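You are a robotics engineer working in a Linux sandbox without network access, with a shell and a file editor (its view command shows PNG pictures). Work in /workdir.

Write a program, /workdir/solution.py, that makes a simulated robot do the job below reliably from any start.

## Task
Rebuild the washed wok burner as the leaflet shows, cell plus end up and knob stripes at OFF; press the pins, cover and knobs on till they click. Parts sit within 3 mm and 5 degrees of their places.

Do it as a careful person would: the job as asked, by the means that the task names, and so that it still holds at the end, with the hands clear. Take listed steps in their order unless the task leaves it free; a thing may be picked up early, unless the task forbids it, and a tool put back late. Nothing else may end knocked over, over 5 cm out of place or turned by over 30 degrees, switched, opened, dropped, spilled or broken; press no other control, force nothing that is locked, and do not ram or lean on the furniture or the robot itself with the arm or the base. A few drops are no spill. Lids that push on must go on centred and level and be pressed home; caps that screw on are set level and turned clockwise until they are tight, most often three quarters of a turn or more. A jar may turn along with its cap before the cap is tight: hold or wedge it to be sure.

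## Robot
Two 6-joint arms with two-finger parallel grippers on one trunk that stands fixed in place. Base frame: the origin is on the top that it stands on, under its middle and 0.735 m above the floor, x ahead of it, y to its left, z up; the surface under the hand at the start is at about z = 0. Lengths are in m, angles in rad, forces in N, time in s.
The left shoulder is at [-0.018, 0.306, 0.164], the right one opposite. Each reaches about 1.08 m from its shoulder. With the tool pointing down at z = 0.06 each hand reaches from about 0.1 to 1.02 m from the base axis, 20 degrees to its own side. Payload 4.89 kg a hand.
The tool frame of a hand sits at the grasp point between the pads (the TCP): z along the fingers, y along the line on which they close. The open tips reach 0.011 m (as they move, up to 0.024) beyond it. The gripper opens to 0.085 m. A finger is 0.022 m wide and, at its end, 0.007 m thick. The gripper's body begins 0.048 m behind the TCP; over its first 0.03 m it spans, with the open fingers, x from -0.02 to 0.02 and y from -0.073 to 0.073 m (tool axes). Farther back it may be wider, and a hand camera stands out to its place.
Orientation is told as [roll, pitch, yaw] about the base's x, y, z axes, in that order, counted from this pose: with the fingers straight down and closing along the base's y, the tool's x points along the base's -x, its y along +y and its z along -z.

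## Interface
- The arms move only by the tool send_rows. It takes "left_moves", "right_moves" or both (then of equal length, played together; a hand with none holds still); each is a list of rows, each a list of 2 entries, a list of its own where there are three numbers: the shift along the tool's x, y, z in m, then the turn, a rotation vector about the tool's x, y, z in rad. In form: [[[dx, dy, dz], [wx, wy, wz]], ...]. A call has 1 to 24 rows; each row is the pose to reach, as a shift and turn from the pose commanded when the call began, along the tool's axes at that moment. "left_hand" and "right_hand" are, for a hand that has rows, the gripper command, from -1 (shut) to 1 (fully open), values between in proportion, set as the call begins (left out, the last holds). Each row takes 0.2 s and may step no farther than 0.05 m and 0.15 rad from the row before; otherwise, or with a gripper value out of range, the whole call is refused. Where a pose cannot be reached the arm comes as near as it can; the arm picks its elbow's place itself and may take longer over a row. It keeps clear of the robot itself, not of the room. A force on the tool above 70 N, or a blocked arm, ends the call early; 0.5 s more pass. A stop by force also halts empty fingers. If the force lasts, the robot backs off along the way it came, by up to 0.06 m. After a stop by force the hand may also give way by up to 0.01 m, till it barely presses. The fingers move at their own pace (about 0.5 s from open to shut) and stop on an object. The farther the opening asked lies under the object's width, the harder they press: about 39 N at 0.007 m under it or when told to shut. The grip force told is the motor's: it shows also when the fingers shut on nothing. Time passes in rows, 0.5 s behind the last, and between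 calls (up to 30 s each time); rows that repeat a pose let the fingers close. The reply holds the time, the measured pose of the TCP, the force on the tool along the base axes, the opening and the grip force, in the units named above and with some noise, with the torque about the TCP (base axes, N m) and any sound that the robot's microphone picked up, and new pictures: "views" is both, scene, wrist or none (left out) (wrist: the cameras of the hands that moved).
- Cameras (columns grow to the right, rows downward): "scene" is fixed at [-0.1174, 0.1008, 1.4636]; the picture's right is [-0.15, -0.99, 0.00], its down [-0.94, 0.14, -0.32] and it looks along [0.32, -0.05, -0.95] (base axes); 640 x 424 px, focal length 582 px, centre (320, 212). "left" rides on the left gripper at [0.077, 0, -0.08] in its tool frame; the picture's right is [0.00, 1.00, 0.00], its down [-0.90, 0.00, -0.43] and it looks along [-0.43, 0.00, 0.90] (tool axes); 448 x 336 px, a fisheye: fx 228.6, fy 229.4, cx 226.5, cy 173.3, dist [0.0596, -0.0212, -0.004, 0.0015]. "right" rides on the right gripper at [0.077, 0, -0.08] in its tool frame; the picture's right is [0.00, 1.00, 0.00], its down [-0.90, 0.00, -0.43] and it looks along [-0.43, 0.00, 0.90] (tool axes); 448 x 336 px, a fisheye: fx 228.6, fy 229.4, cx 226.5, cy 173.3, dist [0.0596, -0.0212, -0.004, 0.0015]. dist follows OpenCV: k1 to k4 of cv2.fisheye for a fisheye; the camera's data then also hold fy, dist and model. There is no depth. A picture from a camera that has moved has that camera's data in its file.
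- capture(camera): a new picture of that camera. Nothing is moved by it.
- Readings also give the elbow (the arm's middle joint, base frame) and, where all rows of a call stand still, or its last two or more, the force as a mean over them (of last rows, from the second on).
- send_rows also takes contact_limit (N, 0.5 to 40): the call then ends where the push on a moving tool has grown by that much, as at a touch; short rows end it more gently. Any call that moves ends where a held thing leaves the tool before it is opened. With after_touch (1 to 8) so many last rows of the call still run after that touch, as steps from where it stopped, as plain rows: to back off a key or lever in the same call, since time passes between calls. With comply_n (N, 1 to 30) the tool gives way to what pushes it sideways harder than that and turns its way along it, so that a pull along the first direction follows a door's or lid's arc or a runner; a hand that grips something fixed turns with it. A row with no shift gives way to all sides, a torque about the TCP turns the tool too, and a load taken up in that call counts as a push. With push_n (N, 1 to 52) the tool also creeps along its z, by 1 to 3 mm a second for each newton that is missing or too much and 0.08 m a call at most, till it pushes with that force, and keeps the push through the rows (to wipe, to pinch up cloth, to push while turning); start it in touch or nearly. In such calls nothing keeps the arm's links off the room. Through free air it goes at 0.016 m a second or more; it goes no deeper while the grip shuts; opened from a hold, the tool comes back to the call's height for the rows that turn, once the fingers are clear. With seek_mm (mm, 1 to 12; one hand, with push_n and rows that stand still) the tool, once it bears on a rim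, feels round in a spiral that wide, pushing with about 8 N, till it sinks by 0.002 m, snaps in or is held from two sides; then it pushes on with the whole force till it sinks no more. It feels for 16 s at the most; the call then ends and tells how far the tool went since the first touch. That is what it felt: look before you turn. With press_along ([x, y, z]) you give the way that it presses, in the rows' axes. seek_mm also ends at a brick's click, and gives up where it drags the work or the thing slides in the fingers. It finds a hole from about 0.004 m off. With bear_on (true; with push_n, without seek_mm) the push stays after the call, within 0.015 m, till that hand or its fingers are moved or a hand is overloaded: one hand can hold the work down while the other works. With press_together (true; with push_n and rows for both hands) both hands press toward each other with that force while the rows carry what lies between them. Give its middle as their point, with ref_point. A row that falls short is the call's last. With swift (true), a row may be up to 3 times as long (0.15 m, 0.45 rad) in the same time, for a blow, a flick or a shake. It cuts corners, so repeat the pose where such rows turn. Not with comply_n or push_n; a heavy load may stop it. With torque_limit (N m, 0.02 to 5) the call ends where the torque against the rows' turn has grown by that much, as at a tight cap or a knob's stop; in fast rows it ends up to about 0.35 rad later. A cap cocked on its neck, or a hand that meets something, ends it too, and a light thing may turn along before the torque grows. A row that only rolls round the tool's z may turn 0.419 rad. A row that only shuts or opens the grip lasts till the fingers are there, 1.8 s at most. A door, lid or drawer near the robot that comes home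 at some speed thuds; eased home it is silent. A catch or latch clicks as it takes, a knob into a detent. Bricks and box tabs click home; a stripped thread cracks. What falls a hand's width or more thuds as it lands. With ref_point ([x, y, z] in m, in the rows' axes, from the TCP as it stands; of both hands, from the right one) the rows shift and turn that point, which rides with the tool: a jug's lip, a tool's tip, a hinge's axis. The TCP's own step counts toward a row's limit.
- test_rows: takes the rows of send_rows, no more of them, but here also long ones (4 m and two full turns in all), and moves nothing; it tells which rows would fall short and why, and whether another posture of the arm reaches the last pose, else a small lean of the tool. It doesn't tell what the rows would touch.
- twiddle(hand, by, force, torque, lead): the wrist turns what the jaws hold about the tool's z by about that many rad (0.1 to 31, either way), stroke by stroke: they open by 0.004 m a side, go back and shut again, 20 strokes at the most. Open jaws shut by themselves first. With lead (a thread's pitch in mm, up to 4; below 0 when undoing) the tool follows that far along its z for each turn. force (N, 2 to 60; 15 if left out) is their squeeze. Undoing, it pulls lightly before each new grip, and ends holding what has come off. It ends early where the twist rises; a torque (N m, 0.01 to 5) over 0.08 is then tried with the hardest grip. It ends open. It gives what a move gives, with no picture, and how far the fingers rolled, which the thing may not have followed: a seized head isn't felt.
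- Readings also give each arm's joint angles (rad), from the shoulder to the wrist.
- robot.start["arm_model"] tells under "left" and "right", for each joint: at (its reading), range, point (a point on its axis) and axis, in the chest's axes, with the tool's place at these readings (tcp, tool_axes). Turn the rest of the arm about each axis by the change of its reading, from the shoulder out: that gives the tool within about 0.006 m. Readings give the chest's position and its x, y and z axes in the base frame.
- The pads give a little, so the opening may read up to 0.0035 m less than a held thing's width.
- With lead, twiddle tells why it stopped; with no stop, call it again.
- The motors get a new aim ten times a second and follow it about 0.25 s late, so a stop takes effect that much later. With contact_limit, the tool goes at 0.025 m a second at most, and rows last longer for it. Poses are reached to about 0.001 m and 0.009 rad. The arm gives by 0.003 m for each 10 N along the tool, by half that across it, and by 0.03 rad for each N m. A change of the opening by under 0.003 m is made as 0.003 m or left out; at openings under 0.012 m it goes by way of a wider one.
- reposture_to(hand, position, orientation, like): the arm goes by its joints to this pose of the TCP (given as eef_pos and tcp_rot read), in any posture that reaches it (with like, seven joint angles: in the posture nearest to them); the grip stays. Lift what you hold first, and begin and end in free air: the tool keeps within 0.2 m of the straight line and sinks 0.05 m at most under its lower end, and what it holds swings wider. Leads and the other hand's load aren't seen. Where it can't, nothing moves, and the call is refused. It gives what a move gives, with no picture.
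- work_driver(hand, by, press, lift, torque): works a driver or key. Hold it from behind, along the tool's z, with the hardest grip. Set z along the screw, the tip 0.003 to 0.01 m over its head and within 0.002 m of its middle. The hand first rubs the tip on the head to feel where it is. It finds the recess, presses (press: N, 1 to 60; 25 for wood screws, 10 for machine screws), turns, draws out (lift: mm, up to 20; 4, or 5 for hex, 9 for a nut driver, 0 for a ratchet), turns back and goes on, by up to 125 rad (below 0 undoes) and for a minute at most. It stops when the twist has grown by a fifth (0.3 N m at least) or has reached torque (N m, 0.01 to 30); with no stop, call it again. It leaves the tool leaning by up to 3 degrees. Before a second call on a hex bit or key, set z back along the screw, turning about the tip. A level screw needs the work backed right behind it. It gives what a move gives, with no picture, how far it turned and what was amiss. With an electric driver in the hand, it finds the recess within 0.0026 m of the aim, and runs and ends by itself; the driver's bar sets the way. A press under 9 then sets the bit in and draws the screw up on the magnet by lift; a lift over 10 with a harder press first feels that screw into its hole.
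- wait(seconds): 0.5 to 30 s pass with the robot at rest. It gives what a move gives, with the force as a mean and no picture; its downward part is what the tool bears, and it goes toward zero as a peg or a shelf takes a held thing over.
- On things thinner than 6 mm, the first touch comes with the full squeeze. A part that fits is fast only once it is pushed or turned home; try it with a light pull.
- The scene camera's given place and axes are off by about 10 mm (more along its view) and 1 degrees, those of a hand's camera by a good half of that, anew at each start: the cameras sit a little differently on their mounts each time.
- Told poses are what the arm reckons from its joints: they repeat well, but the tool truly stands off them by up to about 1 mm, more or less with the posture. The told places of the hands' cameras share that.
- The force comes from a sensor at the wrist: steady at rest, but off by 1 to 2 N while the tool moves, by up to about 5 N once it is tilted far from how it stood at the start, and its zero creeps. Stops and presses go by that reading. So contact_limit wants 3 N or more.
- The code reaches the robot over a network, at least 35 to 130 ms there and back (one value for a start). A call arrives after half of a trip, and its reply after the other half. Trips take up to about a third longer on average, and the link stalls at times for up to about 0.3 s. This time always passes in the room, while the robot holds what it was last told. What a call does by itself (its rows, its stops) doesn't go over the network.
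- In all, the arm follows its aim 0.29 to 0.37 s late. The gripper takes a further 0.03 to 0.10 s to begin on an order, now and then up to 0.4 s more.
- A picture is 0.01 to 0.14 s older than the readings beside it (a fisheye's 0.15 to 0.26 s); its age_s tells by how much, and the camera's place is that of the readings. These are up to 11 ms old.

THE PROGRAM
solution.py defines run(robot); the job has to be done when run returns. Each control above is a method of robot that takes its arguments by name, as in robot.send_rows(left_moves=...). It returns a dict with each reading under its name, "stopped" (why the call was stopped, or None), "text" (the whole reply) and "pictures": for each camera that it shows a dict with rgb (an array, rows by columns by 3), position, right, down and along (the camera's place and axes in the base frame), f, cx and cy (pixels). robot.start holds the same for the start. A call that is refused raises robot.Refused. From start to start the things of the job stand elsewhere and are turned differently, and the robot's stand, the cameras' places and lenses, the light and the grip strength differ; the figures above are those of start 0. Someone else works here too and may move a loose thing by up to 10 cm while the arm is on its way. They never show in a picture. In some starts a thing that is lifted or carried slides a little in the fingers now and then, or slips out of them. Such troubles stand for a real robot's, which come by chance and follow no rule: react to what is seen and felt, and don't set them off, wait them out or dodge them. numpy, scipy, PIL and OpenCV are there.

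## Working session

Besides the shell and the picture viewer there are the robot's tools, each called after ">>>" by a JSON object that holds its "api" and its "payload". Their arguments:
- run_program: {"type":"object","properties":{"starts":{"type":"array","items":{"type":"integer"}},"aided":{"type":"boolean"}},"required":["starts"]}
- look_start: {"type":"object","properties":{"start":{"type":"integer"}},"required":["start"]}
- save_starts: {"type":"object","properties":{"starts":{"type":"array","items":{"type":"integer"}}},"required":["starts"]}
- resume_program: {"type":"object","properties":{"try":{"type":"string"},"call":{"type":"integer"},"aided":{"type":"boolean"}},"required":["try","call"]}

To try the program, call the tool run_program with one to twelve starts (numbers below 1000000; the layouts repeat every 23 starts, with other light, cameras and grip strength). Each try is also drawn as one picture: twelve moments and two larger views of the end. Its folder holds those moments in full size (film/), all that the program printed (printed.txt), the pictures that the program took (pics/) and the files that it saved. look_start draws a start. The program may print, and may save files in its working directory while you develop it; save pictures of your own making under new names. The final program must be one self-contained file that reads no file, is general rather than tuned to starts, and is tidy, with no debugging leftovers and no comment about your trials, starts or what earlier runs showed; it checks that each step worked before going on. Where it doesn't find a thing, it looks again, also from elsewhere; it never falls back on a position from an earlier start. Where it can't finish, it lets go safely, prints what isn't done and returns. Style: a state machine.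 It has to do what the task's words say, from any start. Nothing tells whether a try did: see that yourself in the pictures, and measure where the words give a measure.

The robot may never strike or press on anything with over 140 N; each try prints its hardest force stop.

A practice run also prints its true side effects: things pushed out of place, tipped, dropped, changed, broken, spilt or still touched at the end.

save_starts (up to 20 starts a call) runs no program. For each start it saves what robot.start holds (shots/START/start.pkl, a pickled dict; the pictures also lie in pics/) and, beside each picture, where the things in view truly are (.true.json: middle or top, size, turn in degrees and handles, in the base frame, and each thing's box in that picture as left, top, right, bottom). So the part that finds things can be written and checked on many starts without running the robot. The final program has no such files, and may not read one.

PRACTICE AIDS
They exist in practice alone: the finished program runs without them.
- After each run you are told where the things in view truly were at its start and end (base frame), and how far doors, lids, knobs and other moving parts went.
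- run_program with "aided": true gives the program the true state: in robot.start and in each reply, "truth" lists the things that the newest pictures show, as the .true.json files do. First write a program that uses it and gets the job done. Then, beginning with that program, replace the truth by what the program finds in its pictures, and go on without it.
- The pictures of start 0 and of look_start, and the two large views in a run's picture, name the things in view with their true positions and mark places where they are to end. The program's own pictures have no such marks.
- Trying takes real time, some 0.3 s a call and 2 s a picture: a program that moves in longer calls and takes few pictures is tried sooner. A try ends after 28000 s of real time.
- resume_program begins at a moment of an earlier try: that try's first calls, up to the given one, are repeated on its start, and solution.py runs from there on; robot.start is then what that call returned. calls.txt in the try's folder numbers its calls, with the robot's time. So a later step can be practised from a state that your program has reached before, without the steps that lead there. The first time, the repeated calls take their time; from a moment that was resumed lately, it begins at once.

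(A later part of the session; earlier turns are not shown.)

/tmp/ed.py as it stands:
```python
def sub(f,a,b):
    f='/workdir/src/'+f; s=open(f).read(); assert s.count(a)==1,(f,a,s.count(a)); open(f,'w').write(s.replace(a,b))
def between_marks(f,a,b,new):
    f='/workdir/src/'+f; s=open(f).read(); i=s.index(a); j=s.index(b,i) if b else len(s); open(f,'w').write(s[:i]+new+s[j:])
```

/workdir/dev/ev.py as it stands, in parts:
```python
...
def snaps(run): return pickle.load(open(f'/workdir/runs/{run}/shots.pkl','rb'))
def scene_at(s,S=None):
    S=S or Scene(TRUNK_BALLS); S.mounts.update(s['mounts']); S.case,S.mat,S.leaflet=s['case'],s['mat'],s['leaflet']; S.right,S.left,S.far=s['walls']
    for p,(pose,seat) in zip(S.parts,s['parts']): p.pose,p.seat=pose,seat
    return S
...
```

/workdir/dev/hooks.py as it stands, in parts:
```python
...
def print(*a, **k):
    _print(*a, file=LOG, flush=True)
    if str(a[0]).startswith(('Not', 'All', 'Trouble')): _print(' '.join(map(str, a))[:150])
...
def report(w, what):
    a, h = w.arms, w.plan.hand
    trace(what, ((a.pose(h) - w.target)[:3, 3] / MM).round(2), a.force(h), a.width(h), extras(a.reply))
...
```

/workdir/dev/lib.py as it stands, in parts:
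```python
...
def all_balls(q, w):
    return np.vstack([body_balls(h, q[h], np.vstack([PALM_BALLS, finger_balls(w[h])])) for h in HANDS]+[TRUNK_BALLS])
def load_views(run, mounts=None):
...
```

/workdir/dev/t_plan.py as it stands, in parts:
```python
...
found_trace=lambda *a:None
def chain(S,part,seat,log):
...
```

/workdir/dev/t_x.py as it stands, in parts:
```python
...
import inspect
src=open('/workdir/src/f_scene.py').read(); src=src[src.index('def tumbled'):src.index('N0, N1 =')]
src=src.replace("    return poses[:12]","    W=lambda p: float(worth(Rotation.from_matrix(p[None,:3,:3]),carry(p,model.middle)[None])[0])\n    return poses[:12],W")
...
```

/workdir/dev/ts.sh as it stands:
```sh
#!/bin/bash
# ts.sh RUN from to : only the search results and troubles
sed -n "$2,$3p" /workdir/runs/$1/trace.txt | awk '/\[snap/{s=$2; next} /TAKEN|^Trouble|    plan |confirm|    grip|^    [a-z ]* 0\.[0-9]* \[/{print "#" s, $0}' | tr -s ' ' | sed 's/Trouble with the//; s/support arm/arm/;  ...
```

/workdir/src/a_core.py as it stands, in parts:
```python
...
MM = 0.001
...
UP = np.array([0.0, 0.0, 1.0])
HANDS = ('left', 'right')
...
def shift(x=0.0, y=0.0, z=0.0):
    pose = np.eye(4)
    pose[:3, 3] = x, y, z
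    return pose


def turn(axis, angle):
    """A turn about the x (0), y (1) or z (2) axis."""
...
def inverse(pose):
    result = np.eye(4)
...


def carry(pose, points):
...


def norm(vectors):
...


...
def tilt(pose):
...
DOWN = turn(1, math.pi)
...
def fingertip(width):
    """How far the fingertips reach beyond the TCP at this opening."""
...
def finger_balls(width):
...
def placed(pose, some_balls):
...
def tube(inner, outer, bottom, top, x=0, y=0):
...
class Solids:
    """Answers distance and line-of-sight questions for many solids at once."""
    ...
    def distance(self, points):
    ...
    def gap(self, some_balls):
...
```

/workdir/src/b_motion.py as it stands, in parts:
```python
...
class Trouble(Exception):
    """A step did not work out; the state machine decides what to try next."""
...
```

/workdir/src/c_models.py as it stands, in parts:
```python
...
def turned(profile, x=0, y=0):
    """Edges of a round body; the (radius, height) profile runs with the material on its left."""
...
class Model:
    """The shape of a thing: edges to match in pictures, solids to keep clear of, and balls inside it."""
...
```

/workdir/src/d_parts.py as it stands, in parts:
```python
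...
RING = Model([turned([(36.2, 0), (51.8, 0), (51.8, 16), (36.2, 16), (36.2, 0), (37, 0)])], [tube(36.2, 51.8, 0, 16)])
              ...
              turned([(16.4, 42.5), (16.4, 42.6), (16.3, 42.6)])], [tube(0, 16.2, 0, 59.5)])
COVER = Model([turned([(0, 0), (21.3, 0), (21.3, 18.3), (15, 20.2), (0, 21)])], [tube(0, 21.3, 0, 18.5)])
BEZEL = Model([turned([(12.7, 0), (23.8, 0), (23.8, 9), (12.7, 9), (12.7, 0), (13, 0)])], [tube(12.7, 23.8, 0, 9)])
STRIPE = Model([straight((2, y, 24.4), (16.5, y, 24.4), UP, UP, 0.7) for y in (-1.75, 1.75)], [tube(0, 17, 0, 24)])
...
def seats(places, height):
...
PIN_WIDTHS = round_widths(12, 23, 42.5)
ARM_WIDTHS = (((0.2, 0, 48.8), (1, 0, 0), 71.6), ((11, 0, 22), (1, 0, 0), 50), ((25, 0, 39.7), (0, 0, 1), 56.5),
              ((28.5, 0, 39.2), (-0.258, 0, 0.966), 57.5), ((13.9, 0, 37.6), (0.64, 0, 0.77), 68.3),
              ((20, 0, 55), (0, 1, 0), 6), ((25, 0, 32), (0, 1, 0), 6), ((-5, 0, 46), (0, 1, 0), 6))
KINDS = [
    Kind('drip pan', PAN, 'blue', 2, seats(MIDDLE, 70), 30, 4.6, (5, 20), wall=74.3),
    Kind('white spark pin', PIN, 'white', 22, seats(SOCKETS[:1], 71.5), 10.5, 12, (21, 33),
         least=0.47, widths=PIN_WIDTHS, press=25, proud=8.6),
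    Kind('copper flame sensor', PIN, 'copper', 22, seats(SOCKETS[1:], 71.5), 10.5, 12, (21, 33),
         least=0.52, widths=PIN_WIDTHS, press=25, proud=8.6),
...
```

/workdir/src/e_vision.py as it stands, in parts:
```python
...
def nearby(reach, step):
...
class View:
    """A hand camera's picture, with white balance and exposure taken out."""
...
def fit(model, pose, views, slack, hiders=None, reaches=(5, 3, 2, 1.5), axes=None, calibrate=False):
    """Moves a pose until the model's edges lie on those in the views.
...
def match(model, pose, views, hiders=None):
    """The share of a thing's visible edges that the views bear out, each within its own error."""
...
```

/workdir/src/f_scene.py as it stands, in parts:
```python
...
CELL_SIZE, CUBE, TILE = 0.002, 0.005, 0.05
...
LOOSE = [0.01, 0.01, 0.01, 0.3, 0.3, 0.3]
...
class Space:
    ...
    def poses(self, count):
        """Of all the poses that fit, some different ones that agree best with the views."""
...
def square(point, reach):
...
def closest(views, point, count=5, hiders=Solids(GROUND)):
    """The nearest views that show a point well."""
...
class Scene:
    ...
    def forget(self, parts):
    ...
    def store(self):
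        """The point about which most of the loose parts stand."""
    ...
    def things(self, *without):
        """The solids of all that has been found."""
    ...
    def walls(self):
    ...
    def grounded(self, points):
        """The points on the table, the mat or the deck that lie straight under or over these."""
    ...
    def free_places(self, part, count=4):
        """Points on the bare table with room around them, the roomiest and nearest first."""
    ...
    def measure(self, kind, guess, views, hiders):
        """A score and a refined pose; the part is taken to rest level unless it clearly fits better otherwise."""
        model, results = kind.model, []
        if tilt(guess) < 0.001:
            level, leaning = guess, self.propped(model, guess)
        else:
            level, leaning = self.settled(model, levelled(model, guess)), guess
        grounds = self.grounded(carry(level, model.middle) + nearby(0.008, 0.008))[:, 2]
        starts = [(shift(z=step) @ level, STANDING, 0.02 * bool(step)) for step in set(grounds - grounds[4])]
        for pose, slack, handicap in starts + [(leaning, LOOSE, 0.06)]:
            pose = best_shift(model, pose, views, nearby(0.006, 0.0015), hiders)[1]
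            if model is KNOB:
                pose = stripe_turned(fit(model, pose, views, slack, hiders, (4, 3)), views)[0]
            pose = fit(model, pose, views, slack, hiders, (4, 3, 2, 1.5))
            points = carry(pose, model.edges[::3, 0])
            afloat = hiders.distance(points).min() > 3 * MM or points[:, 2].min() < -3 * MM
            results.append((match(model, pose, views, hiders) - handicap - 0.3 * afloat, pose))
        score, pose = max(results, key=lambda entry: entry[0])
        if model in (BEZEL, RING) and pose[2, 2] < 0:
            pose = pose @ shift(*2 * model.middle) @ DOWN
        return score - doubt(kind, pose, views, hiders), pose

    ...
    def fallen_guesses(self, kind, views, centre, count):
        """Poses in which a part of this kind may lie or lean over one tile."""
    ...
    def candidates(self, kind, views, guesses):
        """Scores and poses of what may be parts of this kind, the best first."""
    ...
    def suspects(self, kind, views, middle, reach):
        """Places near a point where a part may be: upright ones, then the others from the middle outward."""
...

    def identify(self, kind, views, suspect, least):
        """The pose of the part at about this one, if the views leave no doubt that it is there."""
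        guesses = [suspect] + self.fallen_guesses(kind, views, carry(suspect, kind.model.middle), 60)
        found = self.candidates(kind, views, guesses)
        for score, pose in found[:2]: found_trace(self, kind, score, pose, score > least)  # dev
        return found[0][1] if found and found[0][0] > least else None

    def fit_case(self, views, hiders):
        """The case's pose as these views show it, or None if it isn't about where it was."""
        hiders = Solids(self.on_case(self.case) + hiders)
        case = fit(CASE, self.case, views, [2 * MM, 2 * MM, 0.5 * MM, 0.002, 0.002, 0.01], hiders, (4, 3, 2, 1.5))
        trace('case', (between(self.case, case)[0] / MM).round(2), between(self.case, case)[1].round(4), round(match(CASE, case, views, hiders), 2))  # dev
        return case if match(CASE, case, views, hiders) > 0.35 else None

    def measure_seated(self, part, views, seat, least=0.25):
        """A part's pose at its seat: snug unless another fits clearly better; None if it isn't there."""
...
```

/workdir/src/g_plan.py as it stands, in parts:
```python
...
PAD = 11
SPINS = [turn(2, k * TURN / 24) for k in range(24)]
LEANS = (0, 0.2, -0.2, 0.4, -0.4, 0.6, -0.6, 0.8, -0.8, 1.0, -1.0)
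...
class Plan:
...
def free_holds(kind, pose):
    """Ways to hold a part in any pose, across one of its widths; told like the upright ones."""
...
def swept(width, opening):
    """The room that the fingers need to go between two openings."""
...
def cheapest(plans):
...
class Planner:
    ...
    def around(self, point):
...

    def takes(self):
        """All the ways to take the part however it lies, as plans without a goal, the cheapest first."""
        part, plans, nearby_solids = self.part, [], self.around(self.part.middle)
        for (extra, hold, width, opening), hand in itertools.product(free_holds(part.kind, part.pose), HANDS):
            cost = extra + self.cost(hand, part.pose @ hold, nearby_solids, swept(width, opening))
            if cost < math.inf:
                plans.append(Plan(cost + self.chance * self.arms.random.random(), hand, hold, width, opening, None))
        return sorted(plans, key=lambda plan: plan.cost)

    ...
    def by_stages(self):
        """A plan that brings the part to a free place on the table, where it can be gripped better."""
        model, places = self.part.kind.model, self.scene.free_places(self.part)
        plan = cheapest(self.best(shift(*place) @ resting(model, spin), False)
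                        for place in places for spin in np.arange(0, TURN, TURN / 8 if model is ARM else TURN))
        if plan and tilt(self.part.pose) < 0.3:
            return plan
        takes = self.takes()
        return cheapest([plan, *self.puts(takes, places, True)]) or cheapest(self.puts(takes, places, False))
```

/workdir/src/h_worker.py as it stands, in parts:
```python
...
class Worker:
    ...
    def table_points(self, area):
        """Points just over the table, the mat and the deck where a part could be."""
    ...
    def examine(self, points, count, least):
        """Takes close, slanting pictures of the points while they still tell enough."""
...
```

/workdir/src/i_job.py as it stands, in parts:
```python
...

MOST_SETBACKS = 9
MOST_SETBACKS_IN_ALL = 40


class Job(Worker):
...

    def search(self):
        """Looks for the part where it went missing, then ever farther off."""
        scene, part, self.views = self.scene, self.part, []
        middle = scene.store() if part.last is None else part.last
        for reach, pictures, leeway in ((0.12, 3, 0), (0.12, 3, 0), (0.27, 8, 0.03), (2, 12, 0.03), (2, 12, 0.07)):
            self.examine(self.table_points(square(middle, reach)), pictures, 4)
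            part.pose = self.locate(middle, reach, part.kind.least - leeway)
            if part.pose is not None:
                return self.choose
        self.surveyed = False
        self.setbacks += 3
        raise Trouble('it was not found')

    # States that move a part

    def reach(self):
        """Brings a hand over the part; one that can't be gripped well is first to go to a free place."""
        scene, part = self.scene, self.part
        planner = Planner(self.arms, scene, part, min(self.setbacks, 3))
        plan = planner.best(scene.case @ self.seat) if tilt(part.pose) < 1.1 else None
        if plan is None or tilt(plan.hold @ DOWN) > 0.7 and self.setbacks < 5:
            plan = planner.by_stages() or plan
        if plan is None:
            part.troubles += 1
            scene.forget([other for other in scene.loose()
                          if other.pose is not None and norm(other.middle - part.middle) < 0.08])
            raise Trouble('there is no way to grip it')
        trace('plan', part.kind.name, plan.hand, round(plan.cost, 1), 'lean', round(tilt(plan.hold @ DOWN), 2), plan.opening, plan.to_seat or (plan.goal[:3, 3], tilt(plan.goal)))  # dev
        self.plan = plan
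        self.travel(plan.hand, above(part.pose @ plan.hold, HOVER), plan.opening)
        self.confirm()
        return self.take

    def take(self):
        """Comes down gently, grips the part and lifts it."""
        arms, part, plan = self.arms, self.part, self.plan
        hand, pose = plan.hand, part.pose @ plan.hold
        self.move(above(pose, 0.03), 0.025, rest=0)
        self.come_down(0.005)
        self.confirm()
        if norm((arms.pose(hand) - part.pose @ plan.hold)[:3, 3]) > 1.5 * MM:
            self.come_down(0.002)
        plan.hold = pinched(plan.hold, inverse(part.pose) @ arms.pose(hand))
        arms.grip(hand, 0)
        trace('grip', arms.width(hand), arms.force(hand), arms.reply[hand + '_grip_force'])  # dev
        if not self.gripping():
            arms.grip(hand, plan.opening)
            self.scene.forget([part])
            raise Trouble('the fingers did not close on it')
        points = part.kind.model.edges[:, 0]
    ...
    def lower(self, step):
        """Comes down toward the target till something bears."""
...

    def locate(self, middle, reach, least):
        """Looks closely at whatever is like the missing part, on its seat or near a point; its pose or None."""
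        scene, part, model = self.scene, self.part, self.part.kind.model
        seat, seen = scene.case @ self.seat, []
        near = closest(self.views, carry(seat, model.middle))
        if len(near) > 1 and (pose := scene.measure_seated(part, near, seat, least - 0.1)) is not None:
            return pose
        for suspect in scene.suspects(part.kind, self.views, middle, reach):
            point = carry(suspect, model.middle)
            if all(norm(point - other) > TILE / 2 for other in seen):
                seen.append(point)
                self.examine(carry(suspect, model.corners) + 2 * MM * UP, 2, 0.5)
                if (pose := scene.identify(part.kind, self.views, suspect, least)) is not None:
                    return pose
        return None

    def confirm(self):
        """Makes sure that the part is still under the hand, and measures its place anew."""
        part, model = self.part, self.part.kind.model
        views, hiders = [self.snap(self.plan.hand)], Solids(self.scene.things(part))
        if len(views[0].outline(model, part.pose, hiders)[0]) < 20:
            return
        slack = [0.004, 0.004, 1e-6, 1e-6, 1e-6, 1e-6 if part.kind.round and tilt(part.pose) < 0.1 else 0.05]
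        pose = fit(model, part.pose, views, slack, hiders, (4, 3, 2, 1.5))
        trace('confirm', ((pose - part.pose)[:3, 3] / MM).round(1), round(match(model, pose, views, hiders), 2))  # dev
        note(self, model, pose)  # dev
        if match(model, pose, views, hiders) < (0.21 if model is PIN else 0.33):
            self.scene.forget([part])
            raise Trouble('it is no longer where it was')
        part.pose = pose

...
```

View /workdir/pics/a.png

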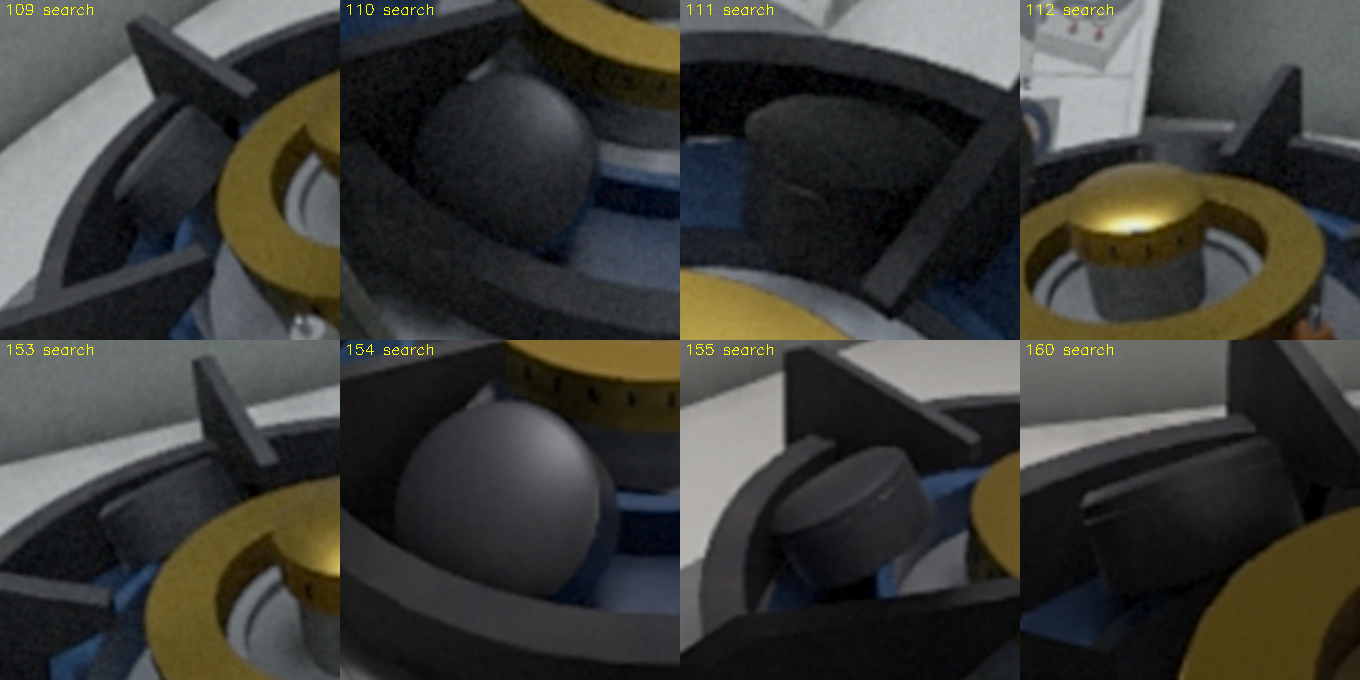

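```bash
cd /workdir; cat dev/t_cover.py; cat dev/ed.py; cat dev/build.py
```

```text
exec(open('/workdir/dev/t_plan.py').read())
def g(job):
    run,name,how,seed=job; SS=snaps(run); rnd=np.random.default_rng(seed)
    idx=next(i for i,p in enumerate(Scene(TRUNK_BALLS).parts) if name in p.kind.name)
    s=next(s for s in SS if s['held']==idx); S=scene_at(s); part=S.parts[idx]; k=part.kind; M=k.model; part.pose=None
    H=Solids([x for x in S.things() if x[0][2,3]>5*MM]+S.walls())
    for _ in range(20000):
        up={'lie':np.array([0,rnd.choice([-1.,1.]),0]),'flip':-UP}[how[0]]
        rest=resting(M,rnd.uniform(0,TURN),up) if how[0]=='lie' else shift(z=2*M.middle[2])@DOWN
        loc=np.array([rnd.uniform(-.25,.18),rnd.uniform(-.2,.2),0]); p=carry(S.case,loc)
        pose=shift(p[0],p[1])@rest; pts=carry(pose,M.edges[::2,0]); gr=S.grounded(pts)[:,2]
        if gr.max()>0.009: continue
        pose=shift(z=gr.max())@pose; pts=carry(pose,M.edges[::2,0])
        dc=Solids(moved(S.case,CASE.solids)).distance(pts).min()
        if H.distance(pts).min()>0 and (dc<0.003 if how[1]=='wall' else dc<0.05): break
    part.pose=pose; log=[]; ok=chain(S,part,k.seats[0],log)
    return f"{run[9:]} {name} {how[0]} {(loc[:2]*1000).round()} {p[:2].round(2)} {'OK ' if ok else 'FAIL'} "+' > '.join(log)
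R=['017_start108','017_start113','017_start115','017_start116','017_start118','017_start122']
if 'arm' in sys.argv: J=[(r,'arm',('lie','wall'),i) for i,r in enumerate(R*3)]
else: J=[(R[(i+j)%6],n,h,i) for j,(n,h) in enumerate([('white',('lie','wall')),('knob',('lie','wall')),('cell',('lie','wall')),('cover',('lie','near')),('centre',('lie','near')),('cover',('flip','near')),('centre',('flip','near')),('cell',('flip','near')),('bezel',('lie','near'))]) for i in range(2)]
pmap(g,J)
def sub(f,a,b):
    f='/workdir/src/'+f; s=open(f).read(); assert s.count(a)==1,(f,a,s.count(a)); open(f,'w').write(s.replace(a,b))
def between_marks(f,a,b,new):
    f='/workdir/src/'+f; s=open(f).read(); i=s.index(a); j=s.index(b,i) if b else len(s); open(f,'w').write(s[:i]+new+s[j:])
import glob, sys, re
src=''.join(open(f).read() for f in sorted(glob.glob('/workdir/src/[a-y]_*.py')))
if '--final' in sys.argv:
    src=''.join(l for l in src.splitlines(True) if not l.rstrip().endswith('# dev'))
else:
    src+=open('/workdir/dev/hooks.py').read()
    for a in sys.argv[1:]:
        src+='\n'+(open(a).read() if a.endswith('.py') else a)+'\n'
compile(src,'solution.py','exec')
open('/workdir/solution.py','w').write(src); print(len(src.splitlines()),'lines')
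```

```bash
cd /workdir
python3 - <<'E'
exec(open('/workdir/dev/ed.py').read())
sub('d_parts.py', """ARM_WIDTHS = (((0.2, 0, 48.8), (1, 0, 0), 71.6), ((11, 0, 22), (1, 0, 0), 50), ((25, 0, 39.7), (0, 0, 1), 56.5),
              ((28.5, 0, 39.2), (-0.258, 0, 0.966), 57.5), ((13.9, 0, 37.6), (0.64, 0, 0.77), 68.3),
""", """ARM_WIDTHS = (((0.2, 0, 48.8), (1, 0, 0), 71.6), ((25, 0, 39.7), (0, 0, 1), 56.5),
              ((28.5, 0, 39.2), (-0.258, 0, 0.966), 57.5), ((13.9, 0, 37.6), (0.64, 0, 0.77), 68.3),
""")
sub('d_parts.py', """COVER = Model([turned([(0, 0), (21.3, 0), (21.3, 18.3), (15, 20.2), (0, 21)])], [tube(0, 21.3, 0, 18.5)])
""", """HOLLOW = Model([turned([(0, 15.1), (17.5, 15.1), (17.5, 0), (18, 0)])], [tube(17.5, 21.3, 0, 15.1), tube(0, 21.3, 15.1, 18.5)])
COVER = Model([turned([(0, 0), (21.3, 0), (21.3, 18.3), (15, 20.2), (0, 21)]), HOLLOW.edges], [tube(0, 21.3, 0, 18.5)])
""")
E
export OMP_NUM_THREADS=1 OPENBLAS_NUM_THREADS=1; cat > /tmp/c.py <<'E'
exec(open('/workdir/dev/ev.py').read())
def load(run,idx):
    SS=snaps(run); out=[]
    for i in idx:
        s=SS[i]; s['pic']['rgb']=cv2.imdecode(s['pic']['rgb'],1) if s['pic']['rgb'].ndim<3 else s['pic']['rgb']; v=View(s['pic'],s['hand'],dict(s['mounts']),all_balls(s['q'],s['w'])); v.raw=s['pic']['rgb']; out.append(v)
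    return SS,out
C2=Model([turned([(0,15.1),(17.5,15.1),(17.5,0),(21.3, 0), (21.3, 18.3), (15, 20.2), (0, 21)])], HOLLOW.solids)
fl=lambda p:p@shift(z=0.0195)@DOWN
for run,idx,a,guess in (('018_start138',range(108,115),113,shift(.3069,.103,.1285)@DOWN),('018_start130',range(109,114),112,None),('018_start130',range(149,161),155,None),('018_start138',(105,106),105,'n')):
    SS,V=load(run,idx); S=scene_at(SS[a]); k=KINDS[8]; part=next(p for p in S.parts if p.kind is k); part.pose=None; H=Solids(S.things())
    if guess is None:
        guess=S.fallen_guesses(k,V,np.array([.458,-.118,.095]),60)[0]
    elif isinstance(guess,str): guess=SS[a]['notes'][0][1]
    near=closest(V,carry(guess,COVER.middle),5,H)
    for g in (guess,fl(guess)):
        p=fit(C2,g,near,LOOSE,H); print(run,'tilt',round(tilt(p),2),'match',round(match(C2,p,near,H),2),'hollow',round(match(HOLLOW,p,near,H),2),'flipped hollow',round(match(HOLLOW,fl(p),near,H),2))
E
python3 /tmp/c.py
```

```text
018_start138 tilt 3.14 match 0.76 hollow 0.81 flipped hollow 0.0
018_start138 tilt 0.0 match 0.73 hollow 0.0 flipped hollow 0.64
018_start130 tilt 0.55 match 0.56 hollow 0.05 flipped hollow 0.28
018_start130 tilt 2.51 match 0.41 hollow 0.26 flipped hollow 0.16
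018_start130 tilt 0.58 match 0.62 hollow 0.14 flipped hollow 0.07
018_start130 tilt 2.6 match 0.4 hollow 0.25 flipped hollow 0.0
018_start138 tilt 0.02 match 0.82 hollow 0.0 flipped hollow 0.03
018_start138 tilt 3.08 match 0.51 hollow 0.19 flipped hollow 0.0
```

```bash
cd /workdir; python3 - <<'E'
exec(open('/workdir/dev/ed.py').read())
between_marks('d_parts.py', "HOLLOW = Model(", "BEZEL = Model(", """COVER = Model([turned([(0, 15.1), (17.5, 15.1), (17.5, 0), (21.3, 0), (21.3, 18.3), (15, 20.2), (0, 21)])],
              [tube(17.5, 21.3, 0, 15.1), tube(0, 21.3, 15.1, 18.5)])
HOLLOW = Model([turned([(0, 15.1), (17.5, 15.1), (17.5, 0), (18, 0)])], COVER.solids)
""")
sub('f_scene.py', """        if model in (BEZEL, RING) and pose[2, 2] < 0:
            pose = pose @ shift(*2 * model.middle) @ DOWN
""", """        flipped = pose @ shift(*2 * model.middle) @ DOWN
        if model is COVER:
            flipped = fit(model, flipped, views, LOOSE, hiders)
            pose = flipped if match(HOLLOW, flipped, views, hiders) > 0.45 else pose
        elif model in (BEZEL, RING) and pose[2, 2] < 0:
            pose = flipped
""")
between_marks('i_job.py', "    def search(self):", "    # States that move a part", '''    def search(self):
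        """Looks for the part where it went missing, then ever farther off, and with ever less to go on."""
        part, self.views, found = self.part, [], []
        middle = self.scene.store() if part.last is None else part.last
        for reach, pictures, leeway in ((0.12, 3, 0), (0.12, 3, 0.35), (0.27, 8, 0.5), (2, 12, 0.5), (2, 12, 0.8)):
            self.examine(self.table_points(square(middle, reach)), pictures, 4)
            for sighting in self.sightings(middle, reach):
                found.append(sighting)
                if sighting[0] > part.kind.least:
                    break
            score, pose = max(found, key=lambda entry: entry[0], default=(0, None))
            if score > part.kind.least - leeway * (part.kind.least - CHANCE_MATCH):
                part.pose = pose
                return self.choose
        self.surveyed = False
        self.setbacks += 3
        raise Trouble('it was not found')

''')
between_marks('i_job.py', "    def locate(self", "    def confirm(self", '''    def sightings(self, middle, reach):
        """Looks closely at whatever is like the missing part, on its seat or near a point; gives scores and poses."""
        scene, part, model = self.scene, self.part, self.part.kind.model
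        seat, seen = scene.case @ self.seat, []
        near = closest(self.views, carry(seat, model.middle))
        if len(near) > 1 and (pose := scene.measure_seated(part, near, seat, part.kind.least - 0.1)) is not None:
            yield 1, pose
        for suspect in scene.suspects(part.kind, self.views, middle, reach):
            point = carry(suspect, model.middle)
            if all(norm(point - other) > TILE / 2 for other in seen):
                seen.append(point)
                self.examine(carry(suspect, model.corners) + 2 * MM * UP, 2, 0.5)
                guesses = [suspect] + scene.fallen_guesses(part.kind, self.views, point, 60)
                yield from scene.candidates(part.kind, self.views, guesses)[:1]

''')
between_marks('f_scene.py', "    def identify(self", "    def fit_case(self", "")
sub('i_job.py', "MOST_SETBACKS_IN_ALL = 40\n", "MOST_SETBACKS_IN_ALL = 40\nCHANCE_MATCH = 0.42    # the share of an outline that other things' edges may bear out\n")
sub('i_job.py', "                found.append(sighting)\n", "                found.append(sighting)\n                found_trace(self.scene, part.kind, *sighting, sighting[0] > part.kind.least)  # dev\n")
E
cat dev/t_plan.py
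```

```text
exec(open('/workdir/dev/ev.py').read())
found_trace=lambda *a:None
def chain(S,part,seat,log):
    A=Arms(FakeRobot({h:PARKED for h in HANDS}))
    for stage in range(4):
        t0=time.time(); P=Planner(A,S,part); plan=P.best(S.case@seat) if tilt(part.pose)<1.1 else None
        if plan is None or tilt(plan.hold@DOWN)>0.7: plan=P.by_stages() or plan
        if plan is None: log.append(f'NONE({time.time()-t0:.0f}s)'); return False
        log.append(f"{plan.hand[0]} w{plan.width/MM:.0f}/{plan.opening/MM:.0f} c{plan.cost:.1f} lean{tilt(part.pose@plan.hold@DOWN):.1f} {'seat' if plan.to_seat else 'stand' if tilt(plan.goal)<0.1 else 'lay'} {time.time()-t0:.0f}s")
        if plan.to_seat: return True
        part.pose=S.settled(part.kind.model,plan.goal)
    return False
def f(job):
    run,a,b,idx,true,reach=job; SS=snaps(run); S=scene_at(SS[a]); V,_=load_views(run,S.mounts); V=V[a:b]
    part=S.parts[idx] if isinstance(idx,int) else next(p for p in S.parts if idx in p.kind.name and p.pose is None); k=part.kind; part.pose=None
    part.pose=S.candidates(k,V,S.fallen_guesses(k,V,np.array(true),60))[0][1]
    seat=next(s for s in k.seats if not any(p.seat is not None and np.allclose(s,p.seat) for p in S.parts)); log=[]; chain(S,part,seat,log)
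    return f'{run} {k.name}: '+' > '.join(log)
if __name__=='__main__' and 't_plan.py' in sys.argv[0]:
  pmap(f,[('017_start119',102,108,'arm',(.423,-.3,.013),.13),('017_start121',101,107,'arm',(.354,-.107,.015),.13),
 ('016_start14',109,114,'arm',(.433,-.072,.05),.13),('016_start20',150,153,'knob',(.263,-.642,.012),.13),
 ('016_start29',56,67,1,(.527,-.172,.006),.13),('017_start114',32,45,1,(.451,-.313,.019),.13)])
```

```bash
cd /workdir; export OMP_NUM_THREADS=1 OPENBLAS_NUM_THREADS=1; time timeout 560 python3 dev/t_cover.py arm | cut -c1-190
```

```text
108 arm lie [-223.   90.] [0.16 0.26] FAIL NONE(1s)
113 arm lie [-168. -167.] [ 0.18 -0.3 ] FAIL NONE(1s)
115 arm lie [-157. -160.] [ 0.16 -0.08] FAIL NONE(1s)
116 arm lie [ 80. 175.] [0.43 0.33] OK  l w58/80 c9.6 lean0.4 lay 3s > l w72/85 c7.7 lean0.8 stand 2s > l w72/85 c1.2 lean0.6 stand 36s > l w6/28 c2.7 lean0.0 seat 0s
118 arm lie [127. 167.] [ 0.15 -0.2 ] OK  r w72/85 c12.5 lean0.2 lay 1s > r w72/85 c7.9 lean0.6 stand 2s > l w6/28 c2.4 lean0.0 seat 0s
122 arm lie [152. -54.] [0.54 0.01] OK  l w58/80 c9.6 lean0.2 lay 2s > l w72/85 c8.1 lean0.8 stand 1s > l w6/28 c3.1 lean0.2 seat 0s
108 arm lie [-229. -117.] [0.16 0.05] FAIL NONE(1s)
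113 arm lie [171.  36.] [ 0.53 -0.12] FAIL NONE(1s)
115 arm lie [-145.  163.] [0.19 0.24] FAIL NONE(1s)
116 arm lie [ 86. 159.] [0.43 0.31] FAIL NONE(1s)
118 arm lie [ 122. -173.] [0.15 0.14] OK  l w56/78 c10.0 lean0.2 lay 2s > l w72/85 c7.9 lean0.8 stand 2s > r w6/28 c2.3 lean0.0 seat 0s
122 arm lie [-229.  121.] [0.16 0.18] OK  l w56/78 c10.3 lean0.2 lay 2s > l w72/85 c7.8 lean0.8 stand 2s > l w6/28 c3.2 lean0.2 seat 0s
108 arm lie [ 157. -146.] [0.55 0.03] OK  l w68/85 c9.5 lean0.2 lay 3s > l w72/85 c7.8 lean0.6 stand 3s > l w6/28 c2.7 lean0.2 seat 0s
113 arm lie [-32. 167.] [0.34 0.02] OK  r w72/85 c11.6 lean0.6 lay 3s > l w72/85 c7.7 lean0.8 stand 3s > l w6/28 c3.2 lean0.2 seat 0s
115 arm lie [-219. -163.] [ 0.1  -0.08] FAIL NONE(1s)
116 arm lie [166. 106.] [0.51 0.26] FAIL NONE(1s)
118 arm lie [ -84. -172.] [0.35 0.14] OK  l w72/85 c14.8 lean0.8 lay 1s > l w72/85 c7.9 lean0.8 stand 3s > l w6/28 c2.7 lean0.0 seat 0s
122 arm lie [-243.  -76.] [ 0.15 -0.02] OK  l w68/85 c15.7 lean0.0 lay 1s > l w72/85 c7.9 lean0.8 stand 2s > l w6/28 c2.8 lean0.0 seat 0s
real	0m43.331s
user	1m21.399s
sys	0m0.558s
```

```bash
cd /workdir; python3 - <<'E'
exec(open('/workdir/dev/ed.py').read())
sub('g_plan.py', '''    def takes(self):
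        """All the ways to take the part however it lies, as plans without a goal, the cheapest first."""
        part, plans, nearby_solids = self.part, [], self.around(self.part.middle)
        for (extra, hold, width, opening), hand in itertools.product(free_holds(part.kind, part.pose), HANDS):
            cost = extra + self.cost(hand, part.pose @ hold, nearby_solids, swept(width, opening))
''', '''    def takes(self, pose):
        """All the ways to take the part at any pose, as plans without a goal, the cheapest first."""
        plans, nearby_solids = [], self.around(pose[:3, 3])
        for (extra, hold, width, opening), hand in itertools.product(free_holds(self.part.kind, pose), HANDS):
            cost = extra + self.cost(hand, pose @ hold, nearby_solids, swept(width, opening))
''')
sub('g_plan.py', "        takes = self.takes()\n", "        takes = self.takes(self.part.pose)\n")
s=open('/workdir/src/g_plan.py').read()
s+='''
    def touches(self):
        """The easiest ways to put the closed fingers on the part's top, as plans without a goal."""
        part, plans, nearby_solids = self.part, [], self.around(self.part.middle)
        inside = placed(part.pose, part.kind.model.filling)
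        tops = inside[:, :3] + inside[:, 3:] * UP
        top = tops[np.argmin(norm(tops - tops.mean(0)) - 2 * tops[:, 2])]
        for hand, spin, lean in itertools.product(HANDS, SPINS, LEANS):
            pose = shift(*top) @ spin @ turn(1, lean) @ DOWN @ shift(np.sign(lean) * PAD * MM, 0, -fingertip(0))
            cost = self.cost(hand, pose, nearby_solids, finger_balls(0)) + self.chance * self.arms.random.random()
            plans.append(Plan(cost + 3 * abs(lean), hand, inverse(part.pose) @ pose, 0, 0, None, False))
        return sorted(plans, key=lambda plan: plan.cost)[:30]

    def drag(self):
        """A plan that draws the part along the ground to where it can be gripped, or toward a free place."""
        part, scene, plans = self.part, self.scene, []
        touches, places, nearby_solids = self.touches(), scene.free_places(part), self.around(part.middle)
        solids, inside = Solids(self.solids + scene.walls()), placed(part.pose, part.kind.model.filling)
        for move in (length * spin[:3, 0] for length in (0.025, 0.06) for spin in SPINS):
            gaps = [solids.gap(placed(shift(*share * move), inside)) for share in np.linspace(0, 1, 7)]
            here, there = scene.grounded([part.middle, part.middle + move])
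            if min(gaps) < min(gaps[0], 0) - 2 * MM or there[2] < here[2] - 0.01:
                continue
            goal = shift(*move) @ part.pose
            remote = min((norm(there - place) for place in places), default=0)
            worth = min((take.cost for take in self.takes(goal)), default=30 + 100 * remote)
            for touch in touches:
                cost = worth + touch.cost + self.cost(touch.hand, goal @ touch.hold, nearby_solids, finger_balls(0))
                if cost < math.inf:
                    plans.append(replace(touch, cost=cost, goal=goal))
        return cheapest(plans)
'''
open('/workdir/src/g_plan.py','w').write(s)
sub('i_job.py', """        if plan is None:
            part.troubles += 1
""", """        if plan is None and part.troubles:
            plan = planner.drag()
        if plan is None:
            part.troubles += 1
""")
sub('i_job.py', """        self.confirm()
        return self.take

""", '''        self.confirm()
        return self.take if plan.width else self.drag

    def drag(self):
        """Draws the part out of a tight place, with the closed fingers pressed lightly on its top."""
        arms, part, plan = self.arms, self.part, self.plan
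        self.target = part.pose @ plan.hold
        self.move(shift(z=0.012) @ self.target, 0.025)
        self.lower(0.002)
        pose, move = arms.pose(plan.hand), plan.goal @ inverse(part.pose)
        part.pose = plan.goal
        self.scene.forget([part])
        self.move(move @ pose, 0.004, push_n=6, press_along=(-pose[2, :3]).tolist())
        report(self, 'dragged')  # dev
        self.move(shift(z=0.04) @ arms.pose(plan.hand), 0.015)
        self.setbacks += 1
        return self.choose

''')
sub('i_job.py', "MOST_SETBACKS = 9\n", "MOST_SETBACKS = 12\n")
s=open('/workdir/dev/t_plan.py').read()
s=s.replace("for stage in range(4):","for stage in range(6):").replace("        if plan is None: log.append","""        if plan is None and (plan:=P.drag()):
            log.append(f"{plan.hand[0]} DRAG {((plan.goal-part.pose)[:2,3]/MM).round()} c{plan.cost:.1f} lean{tilt(part.pose@plan.hold@DOWN):.1f} {time.time()-t0:.0f}s"); part.pose=plan.goal; continue
        if plan is None: log.append""")
open('/workdir/dev/t_plan.py','w').write(s)
E
export OMP_NUM_THREADS=1 OPENBLAS_NUM_THREADS=1; time timeout 560 python3 dev/t_cover.py arm | grep "DRAG\|FAIL" | cut -c1-220
```

```text
108 arm lie [-223.   90.] [0.16 0.26] OK  l DRAG [-58. -16.] c10.4 lean0.6 20s > l w72/85 c8.4 lean0.6 stand 2s > l w6/28 c3.2 lean0.2 seat 0s
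113 arm lie [-168. -167.] [ 0.18 -0.3 ] OK  l DRAG [  0. -60.] c9.3 lean0.4 18s > l w72/82 c8.7 lean0.6 lay 3s > l w72/85 c8.1 lean0.6 stand 2s > l w6/28 c2.9 lean0.2 seat 0s
115 arm lie [-157. -160.] [ 0.16 -0.08] OK  r DRAG [ -6. -24.] c8.0 lean0.0 11s > l w72/85 c10.3 lean0.2 lay 2s > r w72/85 c8.0 lean0.6 stand 3s > r w6/28 c2.3 lean0.0 seat 0s
108 arm lie [-229. -117.] [0.16 0.05] OK  r DRAG [-16.  58.] c9.9 lean0.0 24s > l w72/85 c10.0 lean0.2 lay 2s > l w72/85 c7.8 lean0.8 stand 3s > l w6/28 c2.1 lean0.0 seat 0s
113 arm lie [171.  36.] [ 0.53 -0.12] OK  l DRAG [ 30. -52.] c7.0 lean0.2 16s > r w56/78 c9.5 lean0.4 lay 3s > r w72/85 c7.8 lean0.6 stand 3s > l w6/28 c3.2 lean0.2 seat 0s
115 arm lie [-145.  163.] [0.19 0.24] OK  l DRAG [58. 16.] c9.0 lean0.2 18s > r w68/85 c9.6 lean0.2 lay 3s > r w72/85 c7.7 lean0.8 stand 3s > r w72/85 c0.5 lean0.4 stand 35s > r w6/28 c3.8 lean0.4 seat 0s
116 arm lie [ 86. 159.] [0.43 0.31] OK  l DRAG [52. 30.] c8.0 lean0.2 21s > l w72/85 c9.5 lean0.4 lay 3s > l w72/85 c7.7 lean0.8 stand 2s > l w6/28 c7.3 lean0.8 stand 35s > l w6/28 c2.3 lean0.0 seat 0s
115 arm lie [-219. -163.] [ 0.1  -0.08] OK  r DRAG [ -0. -25.] c17.5 lean0.6 12s > r w68/85 c10.9 lean0.2 lay 1s > r w72/85 c7.8 lean0.8 stand 3s > r w6/28 c2.3 lean0.0 seat 0s
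116 arm lie [166. 106.] [0.51 0.26] OK  r DRAG [ 30. -52.] c6.9 lean0.0 12s > l w58/80 c9.5 lean0.4 lay 3s > l w72/85 c7.7 lean0.8 stand 2s > l w6/28 c7.2 lean0.6 seat 1s
real	2m52.595s
user	5m33.614s
sys	0m0.564s
```

```bash
cd /workdir; export OMP_NUM_THREADS=1 OPENBLAS_NUM_THREADS=1; time timeout 560 python3 dev/t_cover.py | cut -c1-200; cat > /tmp/d.py <<'E'
exec(open('/workdir/dev/t_plan.py').read())
SS=snaps('018_start130'); S=scene_at(SS[155]); V,_=load_views('018_start130',S.mounts); V=V[149:156]
k=KINDS[8]; part=next(p for p in S.parts if p.kind is k); part.pose=None
C=S.candidates(k,V,S.fallen_guesses(k,V,np.array([.458,-.118,.095]),60)); print([(round(s,2),round(tilt(p),2)) for s,p in C]); part.pose=C[0][1]
log=[]; chain(S,part,k.seats[0],log); print(log)
E
timeout 200 python3 /tmp/d.py
```

```text
108 white lie [ -93. -158.] [0.3  0.01] OK  r w12/34 c6.8 lean0.6 stand 6s > r w12/34 c2.5 lean0.2 seat 0s
113 white lie [-213.  -52.] [ 0.15 -0.18] OK  r DRAG [-58. -16.] c9.8 lean1.0 36s > r w42/64 c5.5 lean0.4 lay 4s > r w12/34 c6.2 lean0.6 stand 5s > l w12/34 c1.9 lean0.2 seat 0s
113 knob lie [-216.   61.] [ 0.15 -0.07] OK  r DRAG [-42. -42.] c0.7 lean0.0 109s > r w24/46 c1.3 lean0.0 lay 9s > l w38/60 c4.3 lean0.6 stand 21s > l w38/60 c1.6 lean0.0 seat 0s
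115 knob lie [-47. 149.] [0.29 0.22] OK  l w38/60 c6.1 lean1.0 stand 18s > l w38/60 c1.7 lean0.0 seat 0s
115 cell lie [ 63. 171.] [0.4  0.23] OK  r w33/43 c3.2 lean0.6 stand 10s > l w33/55 c1.5 lean0.0 seat 0s
116 cell lie [-200. -155.] [0.13 0.02] OK  l DRAG [ 30. -52.] c4.7 lean0.4 129s > l w33/55 c1.6 lean0.4 lay 8s > l w33/55 c1.8 lean0.8 stand 11s > l w33/55 c2.0 lean0.2 seat 0s
116 cover lie [-232. -193.] [ 0.1  -0.02] FAIL NONE(286s)
118 cover lie [-188.  179.] [ 0.46 -0.21] OK  r w43/65 c1.1 lean0.0 lay 9s > r w43/65 c5.0 lean1.0 stand 8s > r w43/65 c3.0 lean0.2 seat 1s
118 centre lie [142.  43.] [ 0.13 -0.08] OK  r DRAG [-30. -52.] c2.7 lean0.2 121s > r w40/62 c5.2 lean0.6 stand 13s > l w40/62 c2.4 lean0.2 seat 0s
122 centre lie [-188.  179.] [0.2  0.24] OK  r w40/62 c6.9 lean0.6 stand 7s > r w40/62 c2.2 lean0.0 seat 0s
Still running in the background as job /tmp/bash_jobs.1000/b62ec110ae7a (pid 10465).
real	9m20.022s
user	0m0.527s
sys	0m0.111s
```

```bash
cd /workdir; kill -- -$(cat /tmp/bash_jobs.1000/b62ec110ae7a/pid) 2>/dev/null; pkill -f t_cover; python3 - <<'E'
exec(open('/workdir/dev/ed.py').read())
between_marks('g_plan.py', "    def drag(self):", "", '''    def drag(self):
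        """A plan that draws the part along the ground to where it has more room and can be gripped."""
        part, scene, plans = self.part, self.scene, []
        touches, nearby_solids = self.touches(), self.around(part.middle)
        solids, inside = Solids(self.solids + scene.walls()), placed(part.pose, part.kind.model.filling)
        moves = np.array([length * spin[:3, 0] for length in (0.025, 0.06) for spin in SPINS])
        rooms = [solids.distance(part.middle + move + nearby(0.04, 0.02) + 0.05 * UP).mean() for move in moves]
        for move in moves[np.argsort(rooms)[::-1]]:
            gaps = [solids.gap(placed(shift(*share * move), inside)) for share in np.linspace(0, 1, 7)]
            here, there = scene.grounded([part.middle, part.middle + move])[:, 2]
            if len(plans) < 5 and min(gaps) > min(gaps[0], 0) - 2 * MM and there > here - 0.01:
                goal = shift(*move) @ part.pose
                costs = [touch.cost + self.cost(touch.hand, goal @ touch.hold, nearby_solids, finger_balls(0))
                         for touch in touches]
                if min(costs) < math.inf:
                    later = min((take.cost for take in self.takes(goal)), default=30 + len(plans))
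                    plans.append(replace(touches[np.argmin(costs)], cost=min(costs) + later, goal=goal))
        return cheapest(plans)
''')
E
export OMP_NUM_THREADS=1 OPENBLAS_NUM_THREADS=1; timeout 200 python3 /tmp/d.py; time timeout 300 python3 dev/t_cover.py arm | grep "DRAG\|FAIL" | cut -c1-120
```

```text
[(np.float64(0.58), 0.54), (np.float64(0.54), 0.54), (np.float64(0.47), 2.66)]
['l DRAG [-13.  22.] c4.2 lean0.0 14s', 'r w43/52 c4.1 lean0.3 seat 1s']
108 arm lie [-223.   90.] [0.16 0.26] OK  l DRAG [-58. -16.] c10.4 lean0.6 7s > l w72/85 c8.4 lean0.6 stand 2s > l w6/28
113 arm lie [-168. -167.] [ 0.18 -0.3 ] OK  l DRAG [  0. -60.] c9.3 lean0.4 8s > l w72/82 c8.7 lean0.6 lay 3s > l w72/85
115 arm lie [-157. -160.] [ 0.16 -0.08] OK  r DRAG [ -6. -24.] c8.0 lean0.0 5s > l w72/85 c10.3 lean0.2 lay 3s > r w72/8
108 arm lie [-229. -117.] [0.16 0.05] OK  l DRAG [-30.  52.] c10.9 lean0.2 6s > l w72/85 c10.5 lean0.2 lay 2s > l w72/85
113 arm lie [171.  36.] [ 0.53 -0.12] OK  l DRAG [ 42. -42.] c7.0 lean0.2 7s > r w56/78 c9.5 lean0.4 lay 4s > r w72/85 c
115 arm lie [-145.  163.] [0.19 0.24] OK  r DRAG [42. 42.] c9.3 lean0.4 7s > l w58/80 c9.5 lean0.4 lay 3s > l w72/85 c7.
116 arm lie [ 86. 159.] [0.43 0.31] OK  l DRAG [ 0. 60.] c8.0 lean0.2 6s > l w68/85 c9.5 lean0.4 lay 3s > l w72/85 c7.7 
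115 arm lie [-219. -163.] [ 0.1  -0.08] OK  l DRAG [-25.   0.] c39.9 lean0.8 4s > r DRAG [ 18. -18.] c15.9 lean0.6 6s > 
116 arm lie [166. 106.] [0.51 0.26] OK  r DRAG [ 30. -52.] c6.9 lean0.0 4s > l w58/80 c9.5 lean0.4 lay 2s > l w72/85 c7.
real	1m51.768s
user	3m28.343s
sys	0m0.553s
```

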